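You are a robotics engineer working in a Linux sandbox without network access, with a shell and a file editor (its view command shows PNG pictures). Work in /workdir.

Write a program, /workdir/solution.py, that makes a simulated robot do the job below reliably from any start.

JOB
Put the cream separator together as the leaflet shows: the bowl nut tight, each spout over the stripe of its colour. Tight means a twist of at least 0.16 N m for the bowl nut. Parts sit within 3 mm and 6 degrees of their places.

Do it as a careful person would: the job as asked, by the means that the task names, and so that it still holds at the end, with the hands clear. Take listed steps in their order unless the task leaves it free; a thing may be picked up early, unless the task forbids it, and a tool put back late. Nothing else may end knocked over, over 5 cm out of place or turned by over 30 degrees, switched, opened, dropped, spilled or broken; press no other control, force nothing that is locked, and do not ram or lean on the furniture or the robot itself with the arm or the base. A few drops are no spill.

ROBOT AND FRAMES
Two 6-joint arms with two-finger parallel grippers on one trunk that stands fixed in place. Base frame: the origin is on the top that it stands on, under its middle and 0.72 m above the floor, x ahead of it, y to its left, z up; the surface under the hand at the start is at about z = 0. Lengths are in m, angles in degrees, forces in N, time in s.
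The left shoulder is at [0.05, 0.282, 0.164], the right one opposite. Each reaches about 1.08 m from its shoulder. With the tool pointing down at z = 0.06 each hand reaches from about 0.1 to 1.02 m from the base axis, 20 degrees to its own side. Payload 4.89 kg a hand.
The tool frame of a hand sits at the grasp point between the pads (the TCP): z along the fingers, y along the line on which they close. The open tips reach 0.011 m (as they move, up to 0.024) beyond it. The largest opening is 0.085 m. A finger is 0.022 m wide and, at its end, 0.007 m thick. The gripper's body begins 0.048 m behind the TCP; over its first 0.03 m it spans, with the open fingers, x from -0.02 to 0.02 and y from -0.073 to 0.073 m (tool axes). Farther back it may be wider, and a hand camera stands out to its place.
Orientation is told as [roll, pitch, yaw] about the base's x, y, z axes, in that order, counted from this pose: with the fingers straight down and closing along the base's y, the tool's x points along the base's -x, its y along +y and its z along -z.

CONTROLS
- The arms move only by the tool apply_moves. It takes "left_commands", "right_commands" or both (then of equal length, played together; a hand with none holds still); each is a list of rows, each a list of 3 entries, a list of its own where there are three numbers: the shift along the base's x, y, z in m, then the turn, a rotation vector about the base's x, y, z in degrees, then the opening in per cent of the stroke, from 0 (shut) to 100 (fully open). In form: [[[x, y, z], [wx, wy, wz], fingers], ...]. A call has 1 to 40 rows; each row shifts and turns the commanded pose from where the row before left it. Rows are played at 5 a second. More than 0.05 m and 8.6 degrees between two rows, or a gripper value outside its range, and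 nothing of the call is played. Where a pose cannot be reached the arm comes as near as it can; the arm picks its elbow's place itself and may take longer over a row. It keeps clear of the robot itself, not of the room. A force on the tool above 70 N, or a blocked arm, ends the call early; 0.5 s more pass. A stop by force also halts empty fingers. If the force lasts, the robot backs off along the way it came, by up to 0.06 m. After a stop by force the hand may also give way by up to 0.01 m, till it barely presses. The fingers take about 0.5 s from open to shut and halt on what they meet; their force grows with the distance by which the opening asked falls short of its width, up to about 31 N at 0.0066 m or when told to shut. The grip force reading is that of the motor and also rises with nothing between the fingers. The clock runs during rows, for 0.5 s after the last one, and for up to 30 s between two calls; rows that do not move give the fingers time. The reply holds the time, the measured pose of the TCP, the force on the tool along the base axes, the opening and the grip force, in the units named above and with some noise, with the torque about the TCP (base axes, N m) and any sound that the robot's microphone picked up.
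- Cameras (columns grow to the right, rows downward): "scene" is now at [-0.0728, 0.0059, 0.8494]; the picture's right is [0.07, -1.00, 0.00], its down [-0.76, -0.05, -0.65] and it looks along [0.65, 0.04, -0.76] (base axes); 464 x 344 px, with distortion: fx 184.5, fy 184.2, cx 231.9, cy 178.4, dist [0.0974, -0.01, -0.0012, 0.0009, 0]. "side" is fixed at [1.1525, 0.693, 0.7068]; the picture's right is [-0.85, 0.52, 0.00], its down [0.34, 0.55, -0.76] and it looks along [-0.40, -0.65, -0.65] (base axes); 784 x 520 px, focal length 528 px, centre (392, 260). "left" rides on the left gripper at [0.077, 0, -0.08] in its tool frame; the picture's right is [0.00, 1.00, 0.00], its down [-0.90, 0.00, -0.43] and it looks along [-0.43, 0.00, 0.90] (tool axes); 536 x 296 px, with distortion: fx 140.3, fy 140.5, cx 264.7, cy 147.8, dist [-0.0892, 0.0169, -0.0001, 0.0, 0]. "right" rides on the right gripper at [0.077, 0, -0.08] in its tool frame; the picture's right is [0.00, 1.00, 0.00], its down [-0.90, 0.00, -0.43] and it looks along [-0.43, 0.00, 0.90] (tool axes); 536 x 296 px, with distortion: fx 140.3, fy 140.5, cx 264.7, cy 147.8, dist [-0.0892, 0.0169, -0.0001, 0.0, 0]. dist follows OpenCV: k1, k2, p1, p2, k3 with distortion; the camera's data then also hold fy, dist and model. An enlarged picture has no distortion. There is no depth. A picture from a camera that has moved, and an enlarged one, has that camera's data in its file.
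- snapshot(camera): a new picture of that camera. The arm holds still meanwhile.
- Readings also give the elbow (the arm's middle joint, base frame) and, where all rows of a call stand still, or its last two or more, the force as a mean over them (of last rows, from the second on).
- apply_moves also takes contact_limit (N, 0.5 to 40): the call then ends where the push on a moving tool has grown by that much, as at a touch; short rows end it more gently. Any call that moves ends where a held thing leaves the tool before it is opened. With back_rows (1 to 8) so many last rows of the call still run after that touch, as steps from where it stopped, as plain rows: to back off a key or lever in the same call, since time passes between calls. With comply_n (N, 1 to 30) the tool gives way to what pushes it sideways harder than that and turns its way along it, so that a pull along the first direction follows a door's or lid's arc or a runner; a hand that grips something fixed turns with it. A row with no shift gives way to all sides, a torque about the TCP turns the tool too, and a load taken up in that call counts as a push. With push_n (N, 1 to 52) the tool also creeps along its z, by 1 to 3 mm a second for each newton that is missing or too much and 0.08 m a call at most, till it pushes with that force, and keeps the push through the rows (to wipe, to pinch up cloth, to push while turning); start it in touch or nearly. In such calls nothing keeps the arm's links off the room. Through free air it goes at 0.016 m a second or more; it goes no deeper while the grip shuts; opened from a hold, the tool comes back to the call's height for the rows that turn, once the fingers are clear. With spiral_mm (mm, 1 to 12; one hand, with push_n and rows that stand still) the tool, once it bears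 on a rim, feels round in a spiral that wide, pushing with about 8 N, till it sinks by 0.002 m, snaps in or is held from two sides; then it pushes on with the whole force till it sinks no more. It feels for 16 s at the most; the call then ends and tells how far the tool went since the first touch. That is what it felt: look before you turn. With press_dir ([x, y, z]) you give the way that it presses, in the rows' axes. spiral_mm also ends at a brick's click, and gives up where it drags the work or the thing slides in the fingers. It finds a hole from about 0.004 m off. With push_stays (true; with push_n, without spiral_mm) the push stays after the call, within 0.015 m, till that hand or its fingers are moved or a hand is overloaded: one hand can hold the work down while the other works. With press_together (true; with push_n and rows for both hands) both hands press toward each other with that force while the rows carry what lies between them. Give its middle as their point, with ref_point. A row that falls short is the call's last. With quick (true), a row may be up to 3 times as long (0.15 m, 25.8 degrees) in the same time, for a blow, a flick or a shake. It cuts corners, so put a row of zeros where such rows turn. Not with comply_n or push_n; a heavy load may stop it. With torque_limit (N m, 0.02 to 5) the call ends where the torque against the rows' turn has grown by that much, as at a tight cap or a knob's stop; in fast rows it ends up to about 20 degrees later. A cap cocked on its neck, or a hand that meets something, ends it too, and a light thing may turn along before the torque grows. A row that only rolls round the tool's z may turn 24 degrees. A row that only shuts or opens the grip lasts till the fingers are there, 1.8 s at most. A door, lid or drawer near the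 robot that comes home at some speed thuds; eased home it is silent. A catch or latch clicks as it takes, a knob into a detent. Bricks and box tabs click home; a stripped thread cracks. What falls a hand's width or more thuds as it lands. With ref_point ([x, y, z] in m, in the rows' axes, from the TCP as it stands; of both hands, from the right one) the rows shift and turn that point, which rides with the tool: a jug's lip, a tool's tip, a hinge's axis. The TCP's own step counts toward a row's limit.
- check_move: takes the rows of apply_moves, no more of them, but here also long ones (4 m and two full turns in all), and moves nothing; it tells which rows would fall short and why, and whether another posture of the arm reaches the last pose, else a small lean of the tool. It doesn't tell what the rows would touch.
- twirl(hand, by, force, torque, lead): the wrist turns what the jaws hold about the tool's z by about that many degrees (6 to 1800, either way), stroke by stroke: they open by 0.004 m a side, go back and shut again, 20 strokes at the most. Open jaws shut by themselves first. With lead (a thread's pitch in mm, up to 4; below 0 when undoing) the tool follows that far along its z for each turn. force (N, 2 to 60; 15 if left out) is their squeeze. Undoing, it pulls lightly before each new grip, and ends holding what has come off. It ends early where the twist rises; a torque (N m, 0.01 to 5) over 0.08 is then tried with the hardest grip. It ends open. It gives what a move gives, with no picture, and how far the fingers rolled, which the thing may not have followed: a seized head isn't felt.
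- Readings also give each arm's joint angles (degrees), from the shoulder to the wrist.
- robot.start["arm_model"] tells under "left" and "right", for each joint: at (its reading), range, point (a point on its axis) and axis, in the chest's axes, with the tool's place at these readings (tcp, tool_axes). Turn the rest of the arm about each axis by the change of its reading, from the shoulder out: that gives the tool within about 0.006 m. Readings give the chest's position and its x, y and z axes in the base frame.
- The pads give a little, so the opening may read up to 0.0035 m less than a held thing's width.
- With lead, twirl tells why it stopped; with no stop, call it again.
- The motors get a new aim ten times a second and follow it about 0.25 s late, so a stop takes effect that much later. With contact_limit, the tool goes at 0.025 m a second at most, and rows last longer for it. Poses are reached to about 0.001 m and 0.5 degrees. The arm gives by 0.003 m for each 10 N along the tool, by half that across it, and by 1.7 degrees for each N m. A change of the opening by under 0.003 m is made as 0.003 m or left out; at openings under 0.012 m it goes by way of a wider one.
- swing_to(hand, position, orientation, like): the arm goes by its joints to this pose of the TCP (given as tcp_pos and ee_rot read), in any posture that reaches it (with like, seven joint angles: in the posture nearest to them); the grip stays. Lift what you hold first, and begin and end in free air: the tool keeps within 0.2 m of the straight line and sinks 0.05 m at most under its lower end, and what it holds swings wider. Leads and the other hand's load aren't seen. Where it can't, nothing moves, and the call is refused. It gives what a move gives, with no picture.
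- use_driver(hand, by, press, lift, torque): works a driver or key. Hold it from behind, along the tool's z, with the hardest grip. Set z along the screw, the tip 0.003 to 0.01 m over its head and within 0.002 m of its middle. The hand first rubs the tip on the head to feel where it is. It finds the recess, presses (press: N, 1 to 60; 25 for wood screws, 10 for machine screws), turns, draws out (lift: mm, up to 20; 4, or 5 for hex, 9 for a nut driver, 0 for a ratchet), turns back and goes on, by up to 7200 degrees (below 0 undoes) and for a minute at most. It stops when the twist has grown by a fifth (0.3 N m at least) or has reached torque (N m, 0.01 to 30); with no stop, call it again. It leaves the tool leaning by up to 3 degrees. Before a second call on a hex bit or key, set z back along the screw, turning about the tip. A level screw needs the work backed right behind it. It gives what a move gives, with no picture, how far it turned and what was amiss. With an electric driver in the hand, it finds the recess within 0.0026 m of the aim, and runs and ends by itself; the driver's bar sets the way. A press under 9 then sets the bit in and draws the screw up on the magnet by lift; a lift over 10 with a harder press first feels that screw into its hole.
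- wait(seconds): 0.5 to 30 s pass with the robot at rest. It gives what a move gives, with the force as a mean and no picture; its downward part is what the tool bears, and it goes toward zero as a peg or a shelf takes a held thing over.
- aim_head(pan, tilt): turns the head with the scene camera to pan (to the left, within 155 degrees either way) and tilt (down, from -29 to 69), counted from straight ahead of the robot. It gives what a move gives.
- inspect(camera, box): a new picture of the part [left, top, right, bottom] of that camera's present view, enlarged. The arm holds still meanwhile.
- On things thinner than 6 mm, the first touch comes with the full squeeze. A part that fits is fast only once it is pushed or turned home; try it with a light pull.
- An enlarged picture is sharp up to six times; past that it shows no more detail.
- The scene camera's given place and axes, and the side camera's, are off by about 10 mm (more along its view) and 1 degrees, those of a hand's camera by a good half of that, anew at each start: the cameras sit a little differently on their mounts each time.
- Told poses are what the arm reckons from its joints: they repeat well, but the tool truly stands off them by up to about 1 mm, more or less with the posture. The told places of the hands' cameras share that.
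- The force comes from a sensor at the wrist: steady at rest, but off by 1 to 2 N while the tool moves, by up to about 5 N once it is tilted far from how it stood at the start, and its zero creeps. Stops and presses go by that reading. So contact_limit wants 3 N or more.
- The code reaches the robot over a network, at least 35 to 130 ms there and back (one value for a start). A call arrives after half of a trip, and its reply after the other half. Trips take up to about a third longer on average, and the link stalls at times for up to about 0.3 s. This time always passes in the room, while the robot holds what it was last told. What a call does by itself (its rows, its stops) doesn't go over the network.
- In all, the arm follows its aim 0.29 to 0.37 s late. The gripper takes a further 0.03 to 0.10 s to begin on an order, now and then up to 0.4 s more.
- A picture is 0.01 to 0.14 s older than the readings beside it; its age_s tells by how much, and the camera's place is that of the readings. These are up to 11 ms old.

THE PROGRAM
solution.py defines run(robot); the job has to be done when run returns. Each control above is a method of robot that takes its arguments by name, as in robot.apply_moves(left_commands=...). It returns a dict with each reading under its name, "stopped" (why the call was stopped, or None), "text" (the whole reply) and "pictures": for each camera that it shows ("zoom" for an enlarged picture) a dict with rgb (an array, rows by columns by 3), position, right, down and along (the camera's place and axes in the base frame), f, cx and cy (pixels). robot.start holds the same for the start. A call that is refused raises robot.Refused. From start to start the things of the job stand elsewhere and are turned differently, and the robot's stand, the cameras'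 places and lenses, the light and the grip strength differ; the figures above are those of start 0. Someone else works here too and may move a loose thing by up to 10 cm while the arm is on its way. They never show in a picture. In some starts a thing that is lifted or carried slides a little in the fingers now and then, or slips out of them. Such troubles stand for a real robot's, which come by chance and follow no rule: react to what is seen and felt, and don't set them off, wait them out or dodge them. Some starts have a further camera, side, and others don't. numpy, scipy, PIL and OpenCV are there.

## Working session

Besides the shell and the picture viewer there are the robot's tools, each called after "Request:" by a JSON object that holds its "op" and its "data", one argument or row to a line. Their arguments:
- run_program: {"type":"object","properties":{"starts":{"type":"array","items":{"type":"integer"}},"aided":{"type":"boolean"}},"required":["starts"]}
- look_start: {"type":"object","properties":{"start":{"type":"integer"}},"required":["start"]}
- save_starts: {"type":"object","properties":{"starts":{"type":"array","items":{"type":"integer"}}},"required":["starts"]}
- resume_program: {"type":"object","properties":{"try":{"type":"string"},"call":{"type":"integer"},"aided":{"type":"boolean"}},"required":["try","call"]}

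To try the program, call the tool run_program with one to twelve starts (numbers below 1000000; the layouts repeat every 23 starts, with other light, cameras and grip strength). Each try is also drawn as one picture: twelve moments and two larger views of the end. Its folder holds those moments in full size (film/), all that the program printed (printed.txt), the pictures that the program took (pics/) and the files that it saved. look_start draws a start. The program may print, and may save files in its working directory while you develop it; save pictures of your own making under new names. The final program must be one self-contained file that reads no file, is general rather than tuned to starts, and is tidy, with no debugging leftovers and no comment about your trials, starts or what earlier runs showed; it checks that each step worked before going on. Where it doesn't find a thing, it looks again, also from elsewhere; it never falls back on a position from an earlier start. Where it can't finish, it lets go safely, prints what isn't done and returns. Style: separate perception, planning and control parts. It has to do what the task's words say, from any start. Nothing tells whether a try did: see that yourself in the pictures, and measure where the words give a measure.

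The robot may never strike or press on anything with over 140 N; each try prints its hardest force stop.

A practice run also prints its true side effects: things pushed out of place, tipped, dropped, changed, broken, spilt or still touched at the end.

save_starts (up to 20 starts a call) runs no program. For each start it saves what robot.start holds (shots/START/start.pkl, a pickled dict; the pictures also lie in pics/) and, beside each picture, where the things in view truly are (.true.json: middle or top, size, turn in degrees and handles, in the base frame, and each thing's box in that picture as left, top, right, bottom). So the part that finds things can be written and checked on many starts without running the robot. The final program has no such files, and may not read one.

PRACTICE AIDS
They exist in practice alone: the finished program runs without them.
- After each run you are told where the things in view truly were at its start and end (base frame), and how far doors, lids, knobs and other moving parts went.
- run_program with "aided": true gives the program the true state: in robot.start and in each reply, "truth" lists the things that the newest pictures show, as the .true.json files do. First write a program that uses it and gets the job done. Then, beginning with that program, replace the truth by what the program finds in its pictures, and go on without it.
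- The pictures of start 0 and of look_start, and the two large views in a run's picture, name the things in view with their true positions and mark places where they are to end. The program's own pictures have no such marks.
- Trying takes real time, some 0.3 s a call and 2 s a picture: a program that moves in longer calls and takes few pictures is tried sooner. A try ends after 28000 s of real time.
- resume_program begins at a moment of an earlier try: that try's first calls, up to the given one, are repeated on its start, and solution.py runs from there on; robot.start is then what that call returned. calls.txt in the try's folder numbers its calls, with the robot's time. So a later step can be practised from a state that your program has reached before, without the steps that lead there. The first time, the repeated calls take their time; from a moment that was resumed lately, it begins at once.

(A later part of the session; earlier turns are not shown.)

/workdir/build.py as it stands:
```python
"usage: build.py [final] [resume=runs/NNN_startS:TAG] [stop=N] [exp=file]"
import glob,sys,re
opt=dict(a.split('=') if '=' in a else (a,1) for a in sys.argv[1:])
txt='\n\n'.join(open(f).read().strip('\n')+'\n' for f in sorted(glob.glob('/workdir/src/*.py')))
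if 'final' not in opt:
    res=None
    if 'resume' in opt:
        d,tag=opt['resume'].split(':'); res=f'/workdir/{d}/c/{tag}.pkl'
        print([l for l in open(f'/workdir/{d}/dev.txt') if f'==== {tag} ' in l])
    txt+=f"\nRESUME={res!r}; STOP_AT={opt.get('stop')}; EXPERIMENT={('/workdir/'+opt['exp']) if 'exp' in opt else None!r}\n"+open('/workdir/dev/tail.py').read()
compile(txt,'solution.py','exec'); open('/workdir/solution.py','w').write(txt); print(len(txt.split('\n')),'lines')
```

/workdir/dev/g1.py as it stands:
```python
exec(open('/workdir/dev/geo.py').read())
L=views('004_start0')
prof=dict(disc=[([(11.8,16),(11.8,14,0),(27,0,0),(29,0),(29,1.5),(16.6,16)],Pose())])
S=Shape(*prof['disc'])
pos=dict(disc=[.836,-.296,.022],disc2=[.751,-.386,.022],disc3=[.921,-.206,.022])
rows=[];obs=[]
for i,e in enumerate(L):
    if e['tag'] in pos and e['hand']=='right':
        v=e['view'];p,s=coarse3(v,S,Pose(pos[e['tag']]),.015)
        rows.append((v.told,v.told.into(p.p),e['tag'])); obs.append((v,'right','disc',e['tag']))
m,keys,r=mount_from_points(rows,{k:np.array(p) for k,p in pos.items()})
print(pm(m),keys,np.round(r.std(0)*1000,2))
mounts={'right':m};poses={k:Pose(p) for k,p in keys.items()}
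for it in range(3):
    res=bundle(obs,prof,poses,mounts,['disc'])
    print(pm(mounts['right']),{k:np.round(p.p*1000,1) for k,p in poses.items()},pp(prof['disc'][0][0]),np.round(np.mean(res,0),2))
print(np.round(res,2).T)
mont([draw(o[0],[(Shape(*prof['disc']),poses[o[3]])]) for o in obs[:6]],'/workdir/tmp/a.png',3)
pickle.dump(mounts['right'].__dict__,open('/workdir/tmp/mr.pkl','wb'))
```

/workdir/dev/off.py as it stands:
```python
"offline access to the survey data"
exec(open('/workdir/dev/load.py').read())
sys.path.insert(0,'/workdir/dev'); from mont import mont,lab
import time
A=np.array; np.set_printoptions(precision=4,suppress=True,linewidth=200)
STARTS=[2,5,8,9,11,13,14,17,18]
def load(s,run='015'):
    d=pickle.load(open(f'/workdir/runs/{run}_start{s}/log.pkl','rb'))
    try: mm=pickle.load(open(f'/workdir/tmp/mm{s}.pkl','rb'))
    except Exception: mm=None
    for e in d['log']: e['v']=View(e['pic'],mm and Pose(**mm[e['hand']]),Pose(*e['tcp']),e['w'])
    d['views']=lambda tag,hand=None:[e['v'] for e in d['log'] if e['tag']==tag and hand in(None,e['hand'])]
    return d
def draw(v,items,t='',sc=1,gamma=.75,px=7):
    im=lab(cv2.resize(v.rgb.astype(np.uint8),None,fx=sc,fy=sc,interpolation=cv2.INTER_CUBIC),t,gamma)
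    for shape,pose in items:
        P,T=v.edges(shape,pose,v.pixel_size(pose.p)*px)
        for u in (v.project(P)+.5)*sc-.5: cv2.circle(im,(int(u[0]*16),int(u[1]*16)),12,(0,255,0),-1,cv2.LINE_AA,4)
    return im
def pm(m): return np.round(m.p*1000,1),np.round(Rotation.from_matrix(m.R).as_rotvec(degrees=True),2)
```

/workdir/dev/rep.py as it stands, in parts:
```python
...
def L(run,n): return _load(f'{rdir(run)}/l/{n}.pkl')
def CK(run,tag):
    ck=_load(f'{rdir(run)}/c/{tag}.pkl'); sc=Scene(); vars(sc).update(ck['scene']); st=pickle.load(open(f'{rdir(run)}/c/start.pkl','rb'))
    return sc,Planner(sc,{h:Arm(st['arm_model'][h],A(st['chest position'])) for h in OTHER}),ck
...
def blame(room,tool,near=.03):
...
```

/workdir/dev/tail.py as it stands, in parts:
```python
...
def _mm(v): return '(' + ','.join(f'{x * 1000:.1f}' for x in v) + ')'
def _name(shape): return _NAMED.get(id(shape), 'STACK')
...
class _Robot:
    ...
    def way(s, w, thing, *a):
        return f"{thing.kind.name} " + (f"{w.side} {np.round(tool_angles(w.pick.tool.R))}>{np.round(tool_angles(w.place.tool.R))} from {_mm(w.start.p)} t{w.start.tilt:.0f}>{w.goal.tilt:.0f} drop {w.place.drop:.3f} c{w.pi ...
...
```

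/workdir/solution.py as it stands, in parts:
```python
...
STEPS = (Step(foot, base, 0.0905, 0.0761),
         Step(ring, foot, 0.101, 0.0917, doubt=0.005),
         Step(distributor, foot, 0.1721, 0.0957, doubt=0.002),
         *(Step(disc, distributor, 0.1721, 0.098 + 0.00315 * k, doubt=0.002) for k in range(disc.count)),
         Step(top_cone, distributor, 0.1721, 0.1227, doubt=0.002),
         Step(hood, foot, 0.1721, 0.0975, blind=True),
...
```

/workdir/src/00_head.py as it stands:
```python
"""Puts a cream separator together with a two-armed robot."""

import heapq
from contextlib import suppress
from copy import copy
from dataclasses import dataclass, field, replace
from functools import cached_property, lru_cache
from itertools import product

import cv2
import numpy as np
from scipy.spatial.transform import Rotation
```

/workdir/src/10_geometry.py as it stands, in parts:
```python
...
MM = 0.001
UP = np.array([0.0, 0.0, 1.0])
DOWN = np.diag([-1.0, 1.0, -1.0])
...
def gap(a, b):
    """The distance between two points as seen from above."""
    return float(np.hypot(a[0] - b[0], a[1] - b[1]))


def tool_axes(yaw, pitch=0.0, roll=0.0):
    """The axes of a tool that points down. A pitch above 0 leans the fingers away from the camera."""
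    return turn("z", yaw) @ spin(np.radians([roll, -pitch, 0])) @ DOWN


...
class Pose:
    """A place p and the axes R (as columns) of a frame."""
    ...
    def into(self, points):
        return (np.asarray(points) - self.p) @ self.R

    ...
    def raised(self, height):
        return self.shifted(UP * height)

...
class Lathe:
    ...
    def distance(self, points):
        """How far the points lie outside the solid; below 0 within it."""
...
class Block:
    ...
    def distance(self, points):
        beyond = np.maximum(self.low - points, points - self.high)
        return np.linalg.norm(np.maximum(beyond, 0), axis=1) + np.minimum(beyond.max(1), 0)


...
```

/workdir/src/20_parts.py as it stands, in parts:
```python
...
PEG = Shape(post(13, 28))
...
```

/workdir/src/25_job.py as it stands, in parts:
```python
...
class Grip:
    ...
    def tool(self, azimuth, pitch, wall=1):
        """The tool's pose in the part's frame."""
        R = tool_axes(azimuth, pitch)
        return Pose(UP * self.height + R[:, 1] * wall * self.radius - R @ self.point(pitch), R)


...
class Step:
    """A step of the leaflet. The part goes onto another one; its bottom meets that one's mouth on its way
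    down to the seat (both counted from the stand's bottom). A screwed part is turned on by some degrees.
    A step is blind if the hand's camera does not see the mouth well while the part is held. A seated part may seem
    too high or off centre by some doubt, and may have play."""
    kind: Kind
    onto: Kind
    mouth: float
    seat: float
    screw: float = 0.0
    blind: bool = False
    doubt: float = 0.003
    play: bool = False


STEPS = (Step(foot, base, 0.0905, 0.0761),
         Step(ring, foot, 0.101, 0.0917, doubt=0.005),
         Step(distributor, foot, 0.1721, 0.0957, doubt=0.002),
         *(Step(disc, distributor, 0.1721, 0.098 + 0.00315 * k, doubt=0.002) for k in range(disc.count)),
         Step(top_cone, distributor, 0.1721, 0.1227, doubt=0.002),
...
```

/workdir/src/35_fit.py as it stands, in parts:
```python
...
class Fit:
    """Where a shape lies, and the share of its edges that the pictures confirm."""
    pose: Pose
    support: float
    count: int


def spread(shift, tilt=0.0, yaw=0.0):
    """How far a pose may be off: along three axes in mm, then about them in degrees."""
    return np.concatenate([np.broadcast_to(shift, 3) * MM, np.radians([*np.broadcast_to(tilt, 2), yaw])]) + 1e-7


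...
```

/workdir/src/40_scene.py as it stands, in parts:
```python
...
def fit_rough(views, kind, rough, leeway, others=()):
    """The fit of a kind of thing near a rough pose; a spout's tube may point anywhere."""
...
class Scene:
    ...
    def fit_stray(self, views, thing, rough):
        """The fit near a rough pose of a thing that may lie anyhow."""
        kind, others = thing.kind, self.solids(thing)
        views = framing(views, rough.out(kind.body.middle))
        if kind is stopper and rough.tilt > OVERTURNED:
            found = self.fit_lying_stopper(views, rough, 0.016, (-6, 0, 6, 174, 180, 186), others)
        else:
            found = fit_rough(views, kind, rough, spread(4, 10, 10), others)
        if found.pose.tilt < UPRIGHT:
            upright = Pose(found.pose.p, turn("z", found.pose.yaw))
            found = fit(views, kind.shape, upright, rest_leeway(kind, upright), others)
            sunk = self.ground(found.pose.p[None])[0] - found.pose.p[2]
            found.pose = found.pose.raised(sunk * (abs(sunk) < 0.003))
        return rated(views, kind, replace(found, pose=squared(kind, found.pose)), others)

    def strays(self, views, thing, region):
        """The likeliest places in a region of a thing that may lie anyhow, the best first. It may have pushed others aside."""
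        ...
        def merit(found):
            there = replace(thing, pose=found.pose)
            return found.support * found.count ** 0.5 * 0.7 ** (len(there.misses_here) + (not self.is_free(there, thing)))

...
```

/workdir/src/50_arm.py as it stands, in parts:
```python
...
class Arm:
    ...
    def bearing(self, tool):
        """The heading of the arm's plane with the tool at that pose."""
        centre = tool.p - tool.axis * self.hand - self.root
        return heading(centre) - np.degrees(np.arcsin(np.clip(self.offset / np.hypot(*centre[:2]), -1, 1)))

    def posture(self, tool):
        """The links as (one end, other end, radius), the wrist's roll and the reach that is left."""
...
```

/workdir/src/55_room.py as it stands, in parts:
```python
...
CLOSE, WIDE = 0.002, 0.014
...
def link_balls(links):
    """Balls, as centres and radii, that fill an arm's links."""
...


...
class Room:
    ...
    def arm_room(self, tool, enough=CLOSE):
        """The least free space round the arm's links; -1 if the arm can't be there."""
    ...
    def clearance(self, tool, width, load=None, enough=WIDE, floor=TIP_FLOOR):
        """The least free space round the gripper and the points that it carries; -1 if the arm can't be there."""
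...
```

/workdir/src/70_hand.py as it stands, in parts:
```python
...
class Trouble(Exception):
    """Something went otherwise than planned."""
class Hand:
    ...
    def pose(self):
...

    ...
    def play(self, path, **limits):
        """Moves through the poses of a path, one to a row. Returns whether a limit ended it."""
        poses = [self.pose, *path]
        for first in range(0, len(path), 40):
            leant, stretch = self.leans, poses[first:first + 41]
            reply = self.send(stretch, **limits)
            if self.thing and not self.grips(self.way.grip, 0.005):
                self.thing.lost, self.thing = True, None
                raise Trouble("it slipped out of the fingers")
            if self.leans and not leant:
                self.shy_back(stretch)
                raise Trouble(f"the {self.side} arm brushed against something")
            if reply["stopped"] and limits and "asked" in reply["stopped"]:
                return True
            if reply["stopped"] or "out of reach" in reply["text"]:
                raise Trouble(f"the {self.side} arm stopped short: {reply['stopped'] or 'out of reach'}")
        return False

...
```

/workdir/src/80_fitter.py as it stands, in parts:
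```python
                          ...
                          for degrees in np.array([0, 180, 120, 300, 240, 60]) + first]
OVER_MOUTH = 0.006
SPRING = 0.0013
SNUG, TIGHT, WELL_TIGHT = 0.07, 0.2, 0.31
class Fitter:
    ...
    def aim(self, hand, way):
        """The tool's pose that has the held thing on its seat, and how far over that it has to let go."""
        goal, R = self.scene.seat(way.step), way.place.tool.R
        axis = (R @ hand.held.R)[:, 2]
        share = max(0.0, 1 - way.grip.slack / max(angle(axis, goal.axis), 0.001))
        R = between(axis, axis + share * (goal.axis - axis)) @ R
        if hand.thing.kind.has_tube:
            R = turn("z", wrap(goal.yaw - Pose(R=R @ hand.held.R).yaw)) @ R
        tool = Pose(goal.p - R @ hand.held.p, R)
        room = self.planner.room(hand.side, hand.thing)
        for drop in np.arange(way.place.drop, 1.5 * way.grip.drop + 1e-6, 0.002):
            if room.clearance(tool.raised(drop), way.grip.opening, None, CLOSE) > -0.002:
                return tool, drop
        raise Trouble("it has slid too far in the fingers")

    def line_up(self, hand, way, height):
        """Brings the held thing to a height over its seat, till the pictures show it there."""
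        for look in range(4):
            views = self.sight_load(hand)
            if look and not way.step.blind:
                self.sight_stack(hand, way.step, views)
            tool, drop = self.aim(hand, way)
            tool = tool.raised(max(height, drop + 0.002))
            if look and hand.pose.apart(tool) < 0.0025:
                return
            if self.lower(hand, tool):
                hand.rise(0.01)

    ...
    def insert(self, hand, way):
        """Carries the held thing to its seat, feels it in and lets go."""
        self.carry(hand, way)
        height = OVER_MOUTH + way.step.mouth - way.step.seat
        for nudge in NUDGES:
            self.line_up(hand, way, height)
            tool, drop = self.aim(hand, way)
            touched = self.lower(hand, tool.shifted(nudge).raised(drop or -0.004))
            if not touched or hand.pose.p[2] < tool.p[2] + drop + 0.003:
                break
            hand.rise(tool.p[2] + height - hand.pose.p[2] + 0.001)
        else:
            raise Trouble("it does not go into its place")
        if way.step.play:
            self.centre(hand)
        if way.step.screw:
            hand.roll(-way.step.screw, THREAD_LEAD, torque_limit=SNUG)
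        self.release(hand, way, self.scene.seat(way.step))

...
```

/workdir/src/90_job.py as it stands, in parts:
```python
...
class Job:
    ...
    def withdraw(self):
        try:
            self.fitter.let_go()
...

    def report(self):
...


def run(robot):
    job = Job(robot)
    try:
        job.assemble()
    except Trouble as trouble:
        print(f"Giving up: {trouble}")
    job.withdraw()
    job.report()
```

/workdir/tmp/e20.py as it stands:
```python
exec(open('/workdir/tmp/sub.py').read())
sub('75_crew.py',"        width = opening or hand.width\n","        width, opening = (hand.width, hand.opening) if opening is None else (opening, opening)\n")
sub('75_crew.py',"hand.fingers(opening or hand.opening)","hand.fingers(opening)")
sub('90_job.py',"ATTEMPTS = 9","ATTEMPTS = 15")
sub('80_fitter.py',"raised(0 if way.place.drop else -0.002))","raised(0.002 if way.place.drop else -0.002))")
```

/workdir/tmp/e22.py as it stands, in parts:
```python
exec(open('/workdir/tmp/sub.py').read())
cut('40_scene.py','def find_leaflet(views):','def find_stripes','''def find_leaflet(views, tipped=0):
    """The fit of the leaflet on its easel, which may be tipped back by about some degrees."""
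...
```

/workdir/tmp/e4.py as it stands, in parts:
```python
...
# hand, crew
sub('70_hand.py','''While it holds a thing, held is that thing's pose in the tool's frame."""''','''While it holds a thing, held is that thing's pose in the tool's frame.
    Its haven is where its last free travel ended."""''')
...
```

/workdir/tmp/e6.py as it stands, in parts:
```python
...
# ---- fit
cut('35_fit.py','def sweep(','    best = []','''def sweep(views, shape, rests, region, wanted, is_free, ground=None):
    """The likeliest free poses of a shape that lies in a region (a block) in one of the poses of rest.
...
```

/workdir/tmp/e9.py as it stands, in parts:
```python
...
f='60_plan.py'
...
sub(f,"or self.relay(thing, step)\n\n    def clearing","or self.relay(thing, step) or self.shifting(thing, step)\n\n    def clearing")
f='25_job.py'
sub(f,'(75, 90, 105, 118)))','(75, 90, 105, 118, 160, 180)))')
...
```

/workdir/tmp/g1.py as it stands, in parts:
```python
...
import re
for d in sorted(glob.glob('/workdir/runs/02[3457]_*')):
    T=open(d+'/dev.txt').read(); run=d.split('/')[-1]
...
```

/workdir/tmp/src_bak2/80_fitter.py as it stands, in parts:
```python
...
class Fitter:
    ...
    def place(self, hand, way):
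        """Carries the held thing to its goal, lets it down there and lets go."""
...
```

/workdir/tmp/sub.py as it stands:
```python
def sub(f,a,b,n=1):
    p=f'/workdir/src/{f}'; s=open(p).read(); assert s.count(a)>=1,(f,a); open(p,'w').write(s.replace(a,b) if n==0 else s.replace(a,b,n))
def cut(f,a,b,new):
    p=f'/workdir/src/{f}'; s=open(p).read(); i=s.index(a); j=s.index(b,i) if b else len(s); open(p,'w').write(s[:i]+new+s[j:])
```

```bash
cd /workdir; awk '$1>=312 && $1<=470' runs/032_start92/dev.txt | grep -E "strays|!!!!|fitting|relay|====|take_seat|find_held" | cut -c1-210 | head -60; cat dev/rep.py | head -30
```

```text
 313  598.8 strays L170 cone disc 3v s0.37 n282 (885.9,-288.1,21.5) tilt 15 | true(0.7,-0.4,-2.5) tilt 132 ; s0.21 n302 (848.3,-376.0,25.5) tilt 37 [6.7s]
 317  613.7 strays L171 cone disc 5v s0.26 n1039 (882.6,-287.5,27.1) tilt 38 | true(10.4,-3.4,-6.6) tilt 132 ; s0.23 n933 (909.5,-298.1,25.0) tilt 38 [1.1s]
 321  623.1 strays L172 cone disc 5v  [0.3s]
 343  647.6 strays L173 cone disc 15v s0.47 n643 (889.5,-288.8,9.3) tilt 4 | true(-2.1,-0.9,9.5) tilt 132 ; s0.22 n395 (896.7,63.1,27.0) tilt 177 ; s0.15 n793 (754.8,-370.3,24.9) tilt 30 [53.5s]
 348  688.2 strays L174 cone disc 17v s0.36 n1081 (889.4,-288.8,8.6) tilt 8 | true(-2.3,-0.5,10.3) tilt 132 [1.8s]
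 352  698.0 strays L175 cone disc 17v s0.25 n568 (891.4,48.9,24.1) tilt 175 | true(-170.3,-59.6,100.1) tilt 0 ; s0.14 n976 (909.3,62.4,17.7) tilt 24 [2.5s]
 356  709.5 strays L176 cone disc 17v  [0.5s]
 356  709.5 fitting cone disc right [15. 10. -0.]>[15. 10. -0.] from (923.5,-293.9,21.6) t0>0 drop 0.008 c0.0,0.7 [2.0s]
 368  731.4   L184 find_held DISC s0.73 n342 d(0.5,0.8,0.2) a1.3 tilt1.4 | true(0.8,-1.3,1.3) tilt 1
 370  733.2   L185 find_held DISC s0.73 n343 d(0.3,0.3,-0.2) a0.1 tilt1.0 | true(0.6,-1.7,1.6) tilt 1
 375  740.1   L187 take_seat DISC s0.86 n228 d(0.6,0.7,-0.9) a0.1 tilt0.1 | true(0.9,-0.8,1.2) tilt 0
 375  740.1 ==== 7 fitting the cone disc
 382  755.5 strays L188 cone disc 3v s0.93 n225 (878.0,-286.7,26.8) tilt 179 | true(-0.1,-1.3,-0.5) tilt 180 ; s0.22 n313 (848.4,-377.5,24.4) tilt 35 [6.0s]
 386  769.7 strays L189 cone disc 5v s0.88 n663 (877.9,-286.9,25.6) tilt 179 | true(-0.0,-1.2,0.6) tilt 180 [1.5s]
 386  769.7 fitting cone disc right [ 0. -0.  0.]>[ 0. -0.  0.] from (751.4,-383.9,20.8) t0>0 drop 0.006 c0.0,0.6 [4.2s]
 397  793.9   L199 find_held DISC s0.79 n361 d(-0.0,0.9,-0.1) a0.6 tilt0.7 | true(1.1,-1.8,1.2) tilt 1
 399  795.8   L200 find_held DISC s0.78 n360 d(-0.2,-0.2,0.0) a0.0 tilt0.6 | true(1.2,-0.7,0.8) tilt 0
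 404  802.2   L202 take_seat DISC s0.73 n286 d(0.2,0.5,-0.3) a0.3 tilt0.3 | true(1.3,-1.0,0.5) tilt 0
 404  802.2 ==== 8 fitting the cone disc
 404  802.2 fitting cone disc right [ 0. -0.  0.]>[ 0. -0.  0.] from (836.1,-384.4,21.3) t0>0 drop 0.006 c0.0,0.4 [2.7s]
 414  822.5   L207 find_held DISC s0.73 n382 d(0.2,0.8,0.1) a0.6 tilt0.6 | true(1.2,-1.4,0.5) tilt 1
 416  824.2   L208 find_held DISC s0.72 n385 d(-0.2,-0.2,0.1) a0.0 tilt0.6 | true(1.3,-1.4,0.7) tilt 1
 421  830.9   L210 take_seat DISC s0.86 n241 d(0.5,0.1,-0.9) a0.2 tilt0.2 | true(1.1,-1.0,0.9) tilt 0
 421  830.9 ==== 9 fitting the cone disc
 421  830.9 fitting cone disc right [15. 10.  0.]>[15. 10. -0.] from (921.2,-383.9,21.3) t0>0 drop 0.008 c0.0,0.2 [2.8s]
 431  853.2   L214 find_held DISC s0.74 n343 d(0.2,1.1,-0.0) a1.3 tilt1.6 | true(0.8,-1.8,0.8) tilt 2
 433  855.1   L215 find_held DISC s0.75 n342 d(-0.3,-0.4,0.3) a0.1 tilt0.7 | true(0.9,-1.1,1.4) tilt 1
 438  861.1   L217 take_seat DISC s0.68 n296 d(-0.3,-0.6,-0.2) a0.3 tilt0.3 | true(0.9,-1.0,0.1) tilt 0
 438  861.1 ==== 10 fitting the cone disc
 447  875.1   L221 find_held DISC s0.75 n229 d(0.5,1.0,-0.9) a0.3 tilt179.8 | true(0.1,-1.3,1.2) tilt 180
 451  883.2   L222 find_held DISC s0.75 n229 d(0.3,0.5,0.2) a0.1 tilt160.0 | true(0.1,-1.7,1.3) tilt 160
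 466  915.1   L223 find_held DISC s0.79 n351 d(-0.2,0.9,-1.5) a0.7 tilt0.4 | true(1.0,-1.8,0.6) tilt 1
 468  917.0   L224 find_held DISC s0.79 n351 d(-0.1,0.0,-0.2) a0.1 tilt0.9 | true(1.2,-1.7,1.2) tilt 1
"offline replay helpers: L(run,n) loads a logged locate call; show(run,[n...]) draws them to tmp/a.png"
exec(open('/workdir/dev/off.py').read())
RESUME=STOP_AT=EXPERIMENT=None
exec(open('/workdir/dev/tail.py').read())
def rdir(run): return glob.glob(f'/workdir/runs/{run}')[0]
def L(run,n): return _load(f'{rdir(run)}/l/{n}.pkl')
def CK(run,tag):
    ck=_load(f'{rdir(run)}/c/{tag}.pkl'); sc=Scene(); vars(sc).update(ck['scene']); st=pickle.load(open(f'{rdir(run)}/c/start.pkl','rb'))
    return sc,Planner(sc,{h:Arm(st['arm_model'][h],A(st['chest position'])) for h in OTHER}),ck
def grid(ims,cols,out='/workdir/tmp/a.png'):
    ims=[cv2.resize(i,ims[0].shape[1::-1]) for i in ims]; ims+=[ims[0]*0]*(-len(ims)%cols)
    cv2.imwrite(out,np.vstack([np.hstack(ims[i:i+cols]) for i in range(0,len(ims),cols)]))
def show(items,cols=3,sc=1,last=False):
    ims=[]
    for run,n in items:
        r=L(run,n)
        if r[0]=='search': ims+=[draw(v,[r[3].solid],f'{n} search',sc) for v in r[1][:3]]; continue
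        who,views,shape,poses,a,k,f=r
        for v in (views[-1:] if last else views):
            im=lab(cv2.resize(v.rgb.astype(np.uint8),None,fx=sc,fy=sc,interpolation=cv2.INTER_CUBIC),f'{n} {who} {_name(shape)} {f.support:.2f}',.75)
            P,T=v.edges(shape,f.pose,v.pixel_size(f.pose.p)*9,a[2] if len(a)>2 else ())
            for u in (v.project(P)+.5)*sc-.5: cv2.circle(im,(int(u[0]*16),int(u[1]*16)),12,(0,255,0),-1,cv2.LINE_AA,4)
            ims.append(im)
    grid(ims,cols)
if __name__=='__main__' and sys.argv[0].endswith('rep.py'): show([(sys.argv[1],int(n)) for n in sys.argv[2:]])
def blame(room,tool,near=.03):
    links,roll,spare=room.arm.posture(tool); o=[]
    for k,l in enumerate(links):
        c,r=link_balls([l])
        for sh,p in room.solids:
```

```bash
cd /workdir; sed -n 26,60p dev/rep.py; cat > tmp/h1.py <<'E'
exec(open('/workdir/dev/rep.py').read())
sc,pl,ck=CK('032_start92','6')
room=pl.room('right')
print({_name(k):(v.p,v.yaw) for k,v in sc.furniture.items()})
for p,a in [((722.7,-6.9,191.2),(15.1,-20.4,-1.5)),((721.4,-7.6,209.1),(15.1,-20.1,-1.6)),((724.1,-6.6,187.9),(15,-20.8,-1.7)),((722.8,-8.8,159.9),(15.2,-9.8,0.2)),((724.6,-8.5,202.8),(14.5,-18.7,-1.8))]:
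    t=Pose(A(p)*MM,tool_axes(*a)); print(p,a,round(room.arm_room(t,.03),4),round(room.arm.bearing(t),1), blame(room,t))
E
python3 tmp/h1.py; sed -n 296,302p runs/032_start92/calls.txt | cut -c1-300
```

```text
def blame(room,tool,near=.03):
    links,roll,spare=room.arm.posture(tool); o=[]
    for k,l in enumerate(links):
        c,r=link_balls([l])
        for sh,p in room.solids:
            d=(sh.distance(p.into(c))-r).min()
            if d<near: o.append(f'{k}:{_name(sh)}:{d*1000:.0f}')
    e=links[0][1]-links[0][0]
    return f'bearing {room.arm.bearing(tool):.1f} elev {np.degrees(np.arctan2(e[2],e@level(room.arm.bearing(tool)))):.1f} spare {spare:.3f}',o
{'DASHER_BLADES': (array([ 0.2052, -0.1796,  0.    ]), -1.7399085481857712e-15), 'LEAFLET_ROOM': (array([ 0.5513, -0.2607, -0.001 ]), 1.2337440119514025), 'DRYING_BOARD': (array([ 0.7215, -0.0094,  0.0075]), -0.05976279197350516), 'STACK': (array([0., 0., 0.]), 0.0)}
(722.7, -6.9, 191.2) (15.1, -20.4, -1.5) -1.0 21.8 ('bearing 21.8 elev 26.6 spare 0.004', ['1:LEAFLET_ROOM:13', '2:LEAFLET_ROOM:25'])
(721.4, -7.6, 209.1) (15.1, -20.1, -1.6) -1.0 21.8 ('bearing 21.8 elev 24.0 spare 0.000', ['0:LEAFLET_ROOM:21', '1:LEAFLET_ROOM:-5', '2:LEAFLET_ROOM:7', '3:LEAFLET_ROOM:25'])
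(724.1, -6.6, 187.9) (15, -20.8, -1.7) -1.0 21.8 ('bearing 21.8 elev 24.8 spare 0.002', ['0:LEAFLET_ROOM:28', '1:LEAFLET_ROOM:1', '2:LEAFLET_ROOM:13'])
(722.8, -8.8, 159.9) (15.2, -9.8, 0.2) 0.03 21.5 ('bearing 21.5 elev 41.4 spare 0.064', [])
(724.6, -8.5, 202.8) (14.5, -18.7, -1.8) -1.0 21.7 ('bearing 21.7 elev 28.7 spare 0.007', ['1:LEAFLET_ROOM:28'])
296 565.4 s inspect
297 566.0 s inspect
298 568.0 s apply_moves
299 569.1 s apply_moves
300 570.4 s apply_moves
301 572.1 s apply_moves
302 575.2 s apply_moves
```

```bash
cd /workdir; cat > tmp/h2.py <<'E'
exec(open('/workdir/dev/rep.py').read())
import re
for d in sorted(glob.glob('/workdir/runs/032_*')+glob.glob('/workdir/runs/027_*')+glob.glob('/workdir/runs/024_*')):
    run=d.split('/')[-1]
    try: sc,pl,ck=CK(run,'0')
    except Exception as e: print(run,'x',type(e)); continue
    b=sc.stack[0].pose.p; worst={}; tag='-'
    furn=list(sc.furniture.items())
    for l in open(d+'/dev.txt'):
        if '====' in l: tag=l.split('==== ')[1].split()[0]
        m=re.match(r' *(\d+) +\S+ +([lr]) \d+c?t? \((\S+)\) \[(.*?)\] w',l)
        if not m: continue
        p=A(eval(m[3]))*MM
        if gap(p,b)>.07: continue
        t=Pose(p,tool_axes(*map(float,m[4].split()))); arm=pl.arms['left' if m[2]=='l' else 'right']
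        links,roll,spare=arm.posture(t); c,r=link_balls(links)
        dm=min((sh.distance(q.into(c))-r).min() for sh,q in furn)
        if spare<.02 or dm<.004: worst[tag]=min(worst.get(tag,(9,)),(round(spare*1000),round(dm*1000),m[2],int(m[1])))
    print(run,worst)
E
python3 tmp/h2.py
```

```text
024_start39 {'-': (9,)}
024_start47 {'-': (9,)}
024_start48 {'-': (9,)}
024_start49 {}
024_start50 {'13': (9,), '14t': (9,)}
024_start53 {}
024_start54 {'17': (9,)}
024_start55 {'-': (9,)}
024_start56 {}
024_start57 {'-': (9,)}
024_start59 {}
024_start61 {'-': (9,)}
027_start48 {'-': (9,)}
027_start69 {}
027_start70 x <class 'FileNotFoundError'>
027_start73 {'-': (9,), '13': (9,), '14t': (9,)}
027_start74 {}
027_start76 {}
027_start77 {}
027_start78 {'-': (9,)}
027_start79 {'-': (9,)}
027_start80 {'-': (9,)}
027_start83 {'-': (9,), '14t': (9,)}
027_start87 {'-': (9,)}
032_start48 {'-': (9,), '19': (9,)}
032_start69 {}
032_start76 {}
032_start77 {}
032_start85 {'-': (9,), '15': (9,)}
032_start86 {'-': (9,), '15': (9,), '19': (9,)}
032_start88 {'-': (9,)}
032_start92 {'6': (0, -5, 'r', 299)}
```

```bash
cd /workdir; cat > tmp/e21.py <<'E'
exec(open('/workdir/tmp/sub.py').read())
sub('40_scene.py',"""            found = fit_rough(views, kind, rough, spread(4, 10, 10), others)
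""","""            found = fit_rough(views, kind, rough, spread(4, 10, 10), others)
        if kind.perch is PEG:
            flipped = fit_rough(views, kind, found.pose * Pose(UP * 0.002, DOWN), spread(4, 10, 10), others)
            found = max(found, flipped, key=lambda one: one.support)
""")
sub('80_fitter.py',"""        for drop in np.arange(way.place.drop, 1.5 * way.grip.drop + 1e-6, 0.002):
            if room.clearance(tool.raised(drop), way.grip.opening, None, CLOSE) > -0.002:
""","""        within_reach = room.arm_room(tool.raised(way.step.approach)) > 0
        for drop in np.arange(way.place.drop, 1.5 * way.grip.drop + 1e-6, 0.002):
            if within_reach and room.clearance(tool.raised(drop), way.grip.opening, None, CLOSE) > -0.002:
""")
sub('80_fitter.py','''    def line_up(self, hand, way, height):
        """Brings the held thing to a height over its seat, till the pictures show it there."""''','''    def line_up(self, hand, way):
        """Brings the held thing over the mouth of its seat, till the pictures show it there."""''')
sub('80_fitter.py',"max(height, drop + 0.002)","max(way.step.approach, drop + 0.002)")
sub('80_fitter.py',"        height = OVER_MOUTH + way.step.mouth - way.step.seat\n","")
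sub('80_fitter.py',"self.line_up(hand, way, height)","self.line_up(hand, way)")
sub('80_fitter.py',"tool.p[2] + height - hand","tool.p[2] + way.step.approach - hand")
sub('80_fitter.py',"OVER_MOUTH = 0.006\n","")
sub('25_job.py',"    play: bool = False\n",'''    play: bool = False

    @property
    def approach(self):
        """How high over its seat the part is lined up."""
        return self.mouth - self.seat + 0.006
''')
E
python3 tmp/e21.py; cat > tmp/h3.py <<'E'
exec(open('/workdir/dev/rep.py').read())
import re
for d in sorted(glob.glob('/workdir/runs/032_*')+glob.glob('/workdir/runs/031_*')):
    run=d.split('/')[-1]; k=0
    for m in re.finditer(r'strays L(\d+) (cone disc|green top cone) (\d+)v (s\S+ n\d+ \S+ tilt \d+) \| true\((\S+)\) tilt (\d+)',open(d+'/dev.txt').read()):
        if int(m[3])>5 or (k>3 and '92' not in run): continue
        k+=1
        _,v,sc,th,reg=L(run,int(m[1])); t=time.time(); r=sc.strays(v,th,reg)
        print(run,m[1],m[2][:5],m[3],'was',m[4],'true',m[6],'| now',' ; '.join(f's{f.support:.2f} n{f.count} {_mm(f.pose.p)} tilt {f.pose.tilt:.0f}' for f in r[:2]),f'{time.time()-t:.1f}s',flush=True)
E
python3 tmp/h3.py
```

```text
031_start48 99 cone  3 was s0.86 n213 (802.5,-189.0,27.5) tilt 179 true 180 | now s0.87 n215 (802.5,-189.0,27.5) tilt 179 ; s0.35 n171 (897.7,-61.3,24.8) tilt 177 8.2s
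031_start48 100 cone  5 was s0.85 n646 (802.5,-189.3,26.6) tilt 179 true 180 | now s0.85 n646 (802.5,-189.3,26.6) tilt 179 2.5s
031_start69 60 cone  3 was s0.91 n207 (785.7,-119.8,27.9) tilt 180 true 180 | now s0.91 n207 (785.7,-119.8,28.0) tilt 180 ; s0.65 n71 (897.4,52.0,17.8) tilt 166 8.2s
031_start69 61 cone  5 was s0.90 n610 (786.2,-120.0,25.9) tilt 179 true 180 | now s0.90 n610 (786.2,-120.0,25.9) tilt 179 2.3s
031_start70 108 cone  3 was s0.71 n313 (874.6,-374.0,22.0) tilt 28 true 27 | now s0.71 n313 (874.6,-374.0,22.0) tilt 28 ; s0.17 n308 (974.7,-412.8,24.6) tilt 31 8.3s
031_start70 109 cone  5 was s0.74 n974 (874.3,-373.8,21.3) tilt 27 true 27 | now s0.74 n974 (874.3,-373.8,21.3) tilt 27 2.8s
031_start74 60 cone  3 was s0.67 n316 (813.2,-159.4,16.8) tilt 15 true 14 | now s0.67 n316 (813.2,-159.4,16.8) tilt 15 ; s0.51 n7 (730.0,70.8,10.6) tilt 7 8.0s
031_start74 61 cone  5 was s0.72 n908 (813.0,-160.0,16.2) tilt 14 true 14 | now s0.72 n908 (813.0,-160.0,16.2) tilt 14 3.0s
031_start76 27 cone  3 was s0.78 n330 (835.5,-434.5,22.5) tilt 0 true 0 | now s0.78 n330 (835.5,-434.5,22.5) tilt 0 ; s0.27 n261 (827.2,-351.7,18.7) tilt 43 8.0s
031_start76 28 cone  5 was s0.73 n977 (835.9,-436.4,21.0) tilt 0 true 0 | now s0.73 n977 (835.9,-436.4,21.0) tilt 0 2.7s
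031_start76 134 cone  3 was s0.86 n214 (788.6,-159.5,27.1) tilt 179 true 180 | now s0.86 n214 (788.6,-159.5,27.0) tilt 179 ; s0.34 n143 (895.9,-5.2,23.1) tilt 173 8.3s
031_start76 135 cone  5 was s0.87 n621 (788.4,-160.4,25.9) tilt 179 true 180 | now s0.87 n620 (788.4,-160.4,25.9) tilt 179 2.8s
031_start77 51 cone  3 was s0.65 n314 (828.7,-142.4,10.0) tilt 0 true 0 | now s0.65 n314 (828.7,-142.4,10.0) tilt 0 ; s0.60 n61 (896.6,-1.6,19.6) tilt 167 7.9s
031_start77 52 cone  5 was s0.76 n886 (829.2,-142.6,10.0) tilt 0 true 0 | now s0.76 n886 (829.2,-142.6,10.0) tilt 0 2.8s
031_start77 61 cone  3 was s0.66 n334 (829.9,-141.6,10.0) tilt 0 true 0 | now s0.66 n334 (829.9,-141.6,10.0) tilt 0 ; s0.23 n329 (846.4,-339.9,23.4) tilt 37 8.0s
031_start77 62 cone  5 was s0.75 n905 (830.0,-141.5,10.0) tilt 0 true 0 | now s0.75 n904 (830.0,-141.5,10.0) tilt 0 2.4s
032_start48 77 cone  3 was s0.71 n308 (809.9,-164.0,10.0) tilt 0 true 0 | now s0.71 n308 (809.9,-164.0,10.0) tilt 0 ; s0.36 n175 (896.3,-65.7,28.4) tilt 174 8.0s
032_start48 78 cone  5 was s0.79 n919 (810.0,-164.1,10.0) tilt 0 true 0 | now s0.79 n919 (810.0,-164.1,10.0) tilt 0 2.8s
032_start69 60 cone  3 was s0.91 n207 (788.1,-128.8,27.6) tilt 180 true 180 | now s0.91 n207 (788.1,-128.8,27.7) tilt 180 ; s0.61 n72 (897.3,52.3,18.1) tilt 166 7.5s
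032_start69 61 cone  5 was s0.90 n611 (788.3,-129.0,25.7) tilt 179 true 180 | now s0.90 n612 (788.3,-129.0,25.7) tilt 179 2.3s
032_start76 122 cone  3 was s0.85 n204 (799.1,-174.7,27.2) tilt 180 true 180 | now s0.85 n203 (799.1,-174.7,27.2) tilt 180 ; s0.45 n99 (896.3,-2.4,21.0) tilt 168 8.2s
032_start76 123 cone  5 was s0.87 n617 (799.0,-175.5,25.5) tilt 179 true 180 | now s0.87 n617 (799.0,-175.5,25.5) tilt 179 2.7s
032_start77 50 cone  3 was s0.64 n315 (849.7,-139.6,10.0) tilt 0 true 0 | now s0.64 n315 (849.7,-139.6,10.0) tilt 0 ; s0.21 n330 (909.6,-241.0,26.6) tilt 34 8.1s
032_start77 51 cone  5 was s0.75 n889 (850.1,-139.8,10.0) tilt 0 true 0 | now s0.75 n888 (850.1,-139.8,10.0) tilt 0 2.7s
032_start85 102 cone  3 was s0.82 n298 (799.6,-585.0,22.1) tilt 0 true 0 | now s0.84 n172 (799.6,-585.0,24.0) tilt 179 ; s0.19 n105 (722.3,-477.6,22.0) tilt 163 7.6s
032_start85 103 cone  5 was s0.82 n744 (799.6,-585.4,21.3) tilt 0 true 0 | now s0.87 n505 (799.6,-585.4,23.3) tilt 180 2.2s
032_start85 134 green 3 was s0.20 n240 (946.3,-208.3,42.9) tilt 176 true 12 | now s0.25 n330 (953.9,-206.8,33.5) tilt 5 15.7s
032_start85 135 green 5 was s0.77 n997 (968.3,-204.1,14.6) tilt 12 true 12 | now s0.77 n997 (968.3,-204.1,14.6) tilt 12 ; s0.12 n852 (944.6,-177.4,36.7) tilt 121 6.0s
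032_start86 123 cone  3 was s0.84 n285 (918.9,-535.6,21.5) tilt 0 true 0 | now s0.88 n158 (918.9,-535.6,23.3) tilt 178 7.9s
032_start86 124 cone  5 was s0.85 n717 (918.8,-535.8,20.5) tilt 0 true 0 | now s0.85 n717 (918.8,-535.8,20.5) tilt 0 2.7s
032_start88 89 cone  3 was s0.79 n224 (836.9,-324.0,26.9) tilt 179 true 180 | now s0.79 n225 (836.9,-324.0,26.9) tilt 179 ; s0.17 n236 (809.8,-400.4,21.8) tilt 40 8.1s
032_start88 90 cone  5 was s0.78 n663 (836.9,-324.3,25.7) tilt 179 true 180 | now s0.78 n670 (836.9,-324.4,25.7) tilt 179 2.5s
032_start92 108 cone  3 was s0.52 n348 (881.1,-296.5,29.3) tilt 44 true 135 | now s0.83 n231 (879.3,-296.8,31.5) tilt 136 8.8s
032_start92 109 cone  5 was s0.43 n1049 (881.2,-296.6,29.2) tilt 43 true 135 | now s0.81 n743 (879.3,-296.8,31.7) tilt 135 2.7s
032_start92 170 cone  3 was s0.37 n282 (885.9,-288.1,21.5) tilt 15 true 132 | now s0.44 n178 (886.6,-289.2,29.9) tilt 173 ; s0.21 n302 (848.3,-376.0,25.5) tilt 37 8.8s
032_start92 171 cone  5 was s0.26 n1039 (882.6,-287.5,27.1) tilt 38 true 132 | now s0.69 n749 (881.7,-287.6,30.7) tilt 135 2.1s
032_start92 188 cone  3 was s0.93 n225 (878.0,-286.7,26.8) tilt 179 true 180 | now s0.93 n225 (878.0,-286.7,26.8) tilt 179 ; s0.22 n313 (848.4,-377.5,24.4) tilt 35 8.9s
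032_start92 189 cone  5 was s0.88 n663 (877.9,-286.9,25.6) tilt 179 true 180 | now s0.88 n663 (877.9,-286.9,25.6) tilt 179 2.7s
```

```bash
cd /workdir; cat > tmp/e22.py <<'E'
exec(open('/workdir/tmp/sub.py').read())
sub('40_scene.py',"found = max(found, flipped, key=lambda one: one.support)","found = max(found, flipped, key=lambda one: one.evidence)")
sub('40_scene.py',"found.support * found.count ** 0.5 * 0.7","found.evidence * 0.7")
sub('35_fit.py',"    count: int\n",'''    count: int

    @property
    def evidence(self):
        """The support, weighted by how many edge points were in view."""
        return self.support * self.count ** 0.5
''')
E
python3 tmp/e22.py; sed -i "s#glob.glob('/workdir/runs/032_\*')+glob.glob('/workdir/runs/031_\*')#glob.glob('/workdir/runs/032_start[89]*')+glob.glob('/workdir/runs/032_start69')#" tmp/h3.py; python3 tmp/h3.py; sed -i "s#02\[3457\]_#032_#" tmp/g1.py; python3 tmp/g1.py; grep -h twist runs/032*/dev.txt
```

```text
032_start69 60 cone  3 was s0.91 n207 (788.1,-128.8,27.6) tilt 180 true 180 | now s0.91 n207 (788.1,-128.8,27.7) tilt 180 ; s0.61 n72 (897.3,52.3,18.1) tilt 166 8.1s
032_start69 61 cone  5 was s0.90 n611 (788.3,-129.0,25.7) tilt 179 true 180 | now s0.90 n612 (788.3,-129.0,25.7) tilt 179 2.4s
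032_start85 102 cone  3 was s0.82 n298 (799.6,-585.0,22.1) tilt 0 true 0 | now s0.82 n298 (799.6,-585.0,22.1) tilt 0 ; s0.21 n319 (958.4,-577.9,21.5) tilt 33 8.1s
032_start85 103 cone  5 was s0.82 n744 (799.6,-585.4,21.3) tilt 0 true 0 | now s0.82 n744 (799.6,-585.4,21.3) tilt 0 2.8s
032_start85 134 green 3 was s0.20 n240 (946.3,-208.3,42.9) tilt 176 true 12 | now s0.25 n330 (953.9,-206.8,33.5) tilt 5 16.5s
032_start85 135 green 5 was s0.77 n997 (968.3,-204.1,14.6) tilt 12 true 12 | now s0.77 n997 (968.3,-204.1,14.6) tilt 12 ; s0.17 n994 (955.3,-209.5,31.2) tilt 60 6.7s
032_start86 123 cone  3 was s0.84 n285 (918.9,-535.6,21.5) tilt 0 true 0 | now s0.84 n285 (918.9,-535.6,21.5) tilt 0 8.6s
032_start86 124 cone  5 was s0.85 n717 (918.8,-535.8,20.5) tilt 0 true 0 | now s0.85 n717 (918.8,-535.8,20.5) tilt 0 2.7s
032_start88 89 cone  3 was s0.79 n224 (836.9,-324.0,26.9) tilt 179 true 180 | now s0.79 n225 (836.9,-324.0,26.9) tilt 179 ; s0.17 n236 (809.8,-400.4,21.8) tilt 40 8.2s
032_start88 90 cone  5 was s0.78 n663 (836.9,-324.3,25.7) tilt 179 true 180 | now s0.78 n670 (836.9,-324.4,25.7) tilt 179 2.4s
032_start92 108 cone  3 was s0.52 n348 (881.1,-296.5,29.3) tilt 44 true 135 | now s0.83 n231 (879.3,-296.8,31.5) tilt 136 ; s0.19 n285 (763.2,-381.4,20.0) tilt 33 8.6s
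032_start92 109 cone  5 was s0.43 n1049 (881.2,-296.6,29.2) tilt 43 true 135 | now s0.81 n743 (879.3,-296.8,31.7) tilt 135 2.6s
032_start92 170 cone  3 was s0.37 n282 (885.9,-288.1,21.5) tilt 15 true 132 | now s0.37 n305 (885.9,-289.0,29.2) tilt 4 ; s0.21 n302 (848.3,-376.0,25.5) tilt 37 8.2s
032_start92 171 cone  5 was s0.26 n1039 (882.6,-287.5,27.1) tilt 38 true 132 | now s0.69 n749 (881.7,-287.6,30.7) tilt 135 ; s0.23 n933 (909.5,-298.1,25.0) tilt 38 2.1s
032_start92 188 cone  3 was s0.93 n225 (878.0,-286.7,26.8) tilt 179 true 180 | now s0.93 n225 (878.0,-286.7,26.8) tilt 179 ; s0.22 n313 (848.4,-377.5,24.4) tilt 35 9.2s
032_start92 189 cone  5 was s0.88 n663 (877.9,-286.9,25.6) tilt 179 true 180 | now s0.88 n663 (877.9,-286.9,25.6) tilt 179 2.9s
032_start48 l[-0.5 0.8] r[0.3 1.2] HOOD [0.1 1.6] MILK [1.6 3.9]T[0.8 2.3] CREA [0.4 1.3] CHAM [1.3 0.8] FLOA [2. 0.1] TANK [0.3 1. ]T[0.8 0.8] r30./-20. l-14./20. l60./-20. l-30./10.
032_start69 l[-1.1 -0.5] r[-1.6 -0.7] HOOD [-1.4 -0.6] MILK [-2.4 -0.9]T[-0.5 -1.3] CREA [-3.5 -0.7] CHAM [-2.2 -0.3] FLOA [-2. 0.2] TANK [-1.5 -0.3]T[0.1 0.1] l-60./-10. l-90./-20. l60./-20. l-15./-0.
032_start76 l[-0.3 -0.8] r[-0. -1.3] HOOD [-0.1 -0.9] MILK [-0.6 -0.4]T[-0.9 -0.3] CREA [-0.8 -0.9] CHAM [-0.3 -2.5] FLOA [0.4 -1.5] TANK [0.4 -1.7]T[0.9 -0.9] r-15./-10. l-105./-20. l60./-20. l30./10.
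032_start77 l[-0.8 1.2] r[-0.7 0.8] HOOD [-0.9 1.3] MILK [-1.5 1.6]T[-1. 1.5] CREA [-1.1 0.9] CHAM [-2.4 1.4] FLOA [-1.9 1.5] TANK [-2. 1.2]T[-2.3 1.2] r-15./-10. l-120./-20. l60./-20. l-15./10.
032_start85 l[-0.6 0.2] r[-1.3 -0.8] HOOD [-1.2 -1.4] MILK [-1.9 -0.2]T[-0.2 -0.4] CREA [0.8 -0.7] CHAM [-0.9 0.2] FLOA [-0.9 -0.1] TANK [-1.2 -1. ]T[-0. -0.9] r-30./-10. l-75./20. l-45./30. r15./10.
032_start86 l[-0.6 -0.2] r[-1. -0.3] HOOD [-1.3 -0.7] MILK [-1.2 0.5]T[-0.2 -0.4] CREA [-0.5 0.7] CHAM [-2.3 0.4] FLOA [-2.6 -0.1] TANK [-1.3 0.1]T[0. 0.] r-30./-20. l60./10. l75./-20. r15./10.
032_start88 l[-0.2 0.1] r[-0.2 -0.4] HOOD [-0.5 -0.6] MILK [-0.8 1.4]T[0.1 1.8] CREA [0.7 0.3] CHAM [-0.4 1.3] FLOA [-0.8 1.9] TANK [-0.4 1.1]T[-0.1 2.1] r-30./-10. r15./30. r60./20. r15./10.
032_start92 l[0.1 0.9] r[-0.9 1.6] HOOD [-0.9 2. ] MILK [-0.7 2.2]T[-0.6 1.6] CREA [-0.4 1.5] CHAM [-1.5 2. ] FLOA [-0.7 1. ] TANK [-1.3 1.2]T[-1.9 0.9] l-59./-10. l-60./-10. l45./-20. l-15./-0.
 428  837.0 twist 0.355
 431  838.4 twist 0.325
 455  904.2 twist 0.300
 418  837.1 twist 0.320
 424  816.6 twist 0.345
 424  838.8 twist 0.385
 397  765.1 twist 0.315
 593 1139.4 twist 0.365
```

```bash
cd /workdir; cat > tmp/e23.py <<'E'
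exec(open('/workdir/tmp/sub.py').read())
sub('00_head.py','"""Puts a cream separator together with a two-armed robot."""','''"""Puts a cream separator together with a two-armed robot.

Models      the shapes of the gripper and the parts, how each part is held, and the leaflet's steps
Perception  fits those shapes to the edges in the hand cameras' pictures, and keeps the scene up to date
Planning    chooses hands, grips and free ways
Control     moves the hands, sets each part in by touch and looks whether it sits right
The job     works through the steps, and tries anew whatever goes wrong
"""''')
sub('70_hand.py','''                self.thing.lost, self.thing = True, None
                raise Trouble("it slipped out of the fingers")
''','''                thing, self.thing = self.thing, None
                thing.lost = True
                raise Trouble(f"the {thing.kind.name} slipped out of the fingers")
''')
sub('90_job.py','''        print(f"Giving up: {trouble}")
    job.withdraw()
    job.report()''','''        print(f"Giving up: {trouble}")
    finally:
        job.withdraw()
        job.report()''')
E
python3 tmp/e23.py; python3 build.py final; awk 'length>130{print FILENAME": "FNR": "length}' src/*.py; grep -n -i -E "start[ _]?[0-9]|trial|debug|TODO|earlier run|pickle|open\(" solution.py; python3 -c "
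exec(open('/workdir/solution.py').read()); print(STEPS[3].approach)"; timeout 500 python3 tmp/u4.py 0 2 2>&1 | tail -8 | cut -c1-250
```

```text
2401 lines
src/40_scene.py: 33: 133
src/40_scene.py: 202: 139
src/40_scene.py: 310: 134
src/40_scene.py: 350: 140
src/60_plan.py: 80: 134
src/60_plan.py: 124: 132
src/60_plan.py: 170: 133
src/70_hand.py: 105: 135
src/80_fitter.py: 70: 132
984:    def is_open(self, thing, but=None):
991:        return self.is_open(thing, but) and not any(thing.overlaps(other) for other in self.others(but))
1056:        def is_open(pose):
1057:            return self.is_open(Thing(thing.kind, pose), thing)
1067:            if is_open(found.pose) and all(gap(found.pose.out(middle), other.pose.out(middle)) > 0.02 for other in best):
0.0801
020_start24 [ 0.77 -0.21] ring r y-90>-90 p-48 c0.5,1.7 r0.5 2s | hood r y0>0 p-0 c0.0,0.0 r0.0 1s | TIGHT ('left', array([-30.,  75.,  -0.])) 1s | spout [EARLY rinf yellow spout l y48>-30 p30 c0.0,1.6] [EARLY rinf float r y-15>-30 p20 c0.0,1.9] [EAR
020_start27 [ 0.72 -0.11] ring r y75>105 p-48 c0.8,1.7 r0.8 1s | hood r y0>0 p0 c0.0,0.0 r0.0 1s | TIGHT ('left', array([-42.,  75.,   0.])) 0s | float l y-45>-45 p28 c0.0,0.0 r0.0 2s | stopper r y141>75 p-30>55 c0.0,0.0 r0.1 1s
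020_start30 [ 0.72 -0.06] ring [MOVE bowl hood r y0>0 p0 c0.0,0.0 to [-0.09 -0.12  0.  ]] r y90>90 p-48 c0.0,1.7 r0.1 9s | hood r y15>15 p-0 c0.0,0.0 r0.0 1s | TIGHT ('left', array([-42.,  75.,   0.])) 0s | spout [EARLY rinf stopper l y37>-90 p6 c0.9
020_start33 [ 0.72 -0.11] ring [MOVE bowl hood r y0>0 p0 c0.0,0.0 to [-0.09 -0.12 -0.  ]] r y90>105 p-48 c0.0,1.7 r0.1 8s | hood r y15>15 p-0 c0.0,0.0 r0.0 1s | TIGHT ('left', array([-48.,  75.,   0.])) 0s | float l y-45>-45 p28 c0.0,0.0 r0.0 1s | st
020_start36 [ 0.72 -0.01] ring r y-90>-75 p-48 c0.0,1.7 r0.0 2s | hood r y15>15 p0 c0.0,0.0 r0.0 1s | TIGHT ('left', array([-48.,  75.,   0.])) 0s | float l y-45>-45 p20 c0.0,0.0 r0.0 2s | stopper l y-60>-60 p45 c0.0,0.0 r0.0 1s
020_start40 [ 0.72 -0.16] ring r y75>90 p-48 c0.8,1.7 r0.9 1s | hood r y0>0 p-0 c0.0,0.0 r0.0 1s | TIGHT ('left', array([-24.,  75.,   0.])) 0s | spout [EARLY rinf stopper l y-53>0 p6>-5 c0.7,0.1] r y60>-30 p-20 c0.0,0.5 r0.0 12s | float l y-45>-45 p
```

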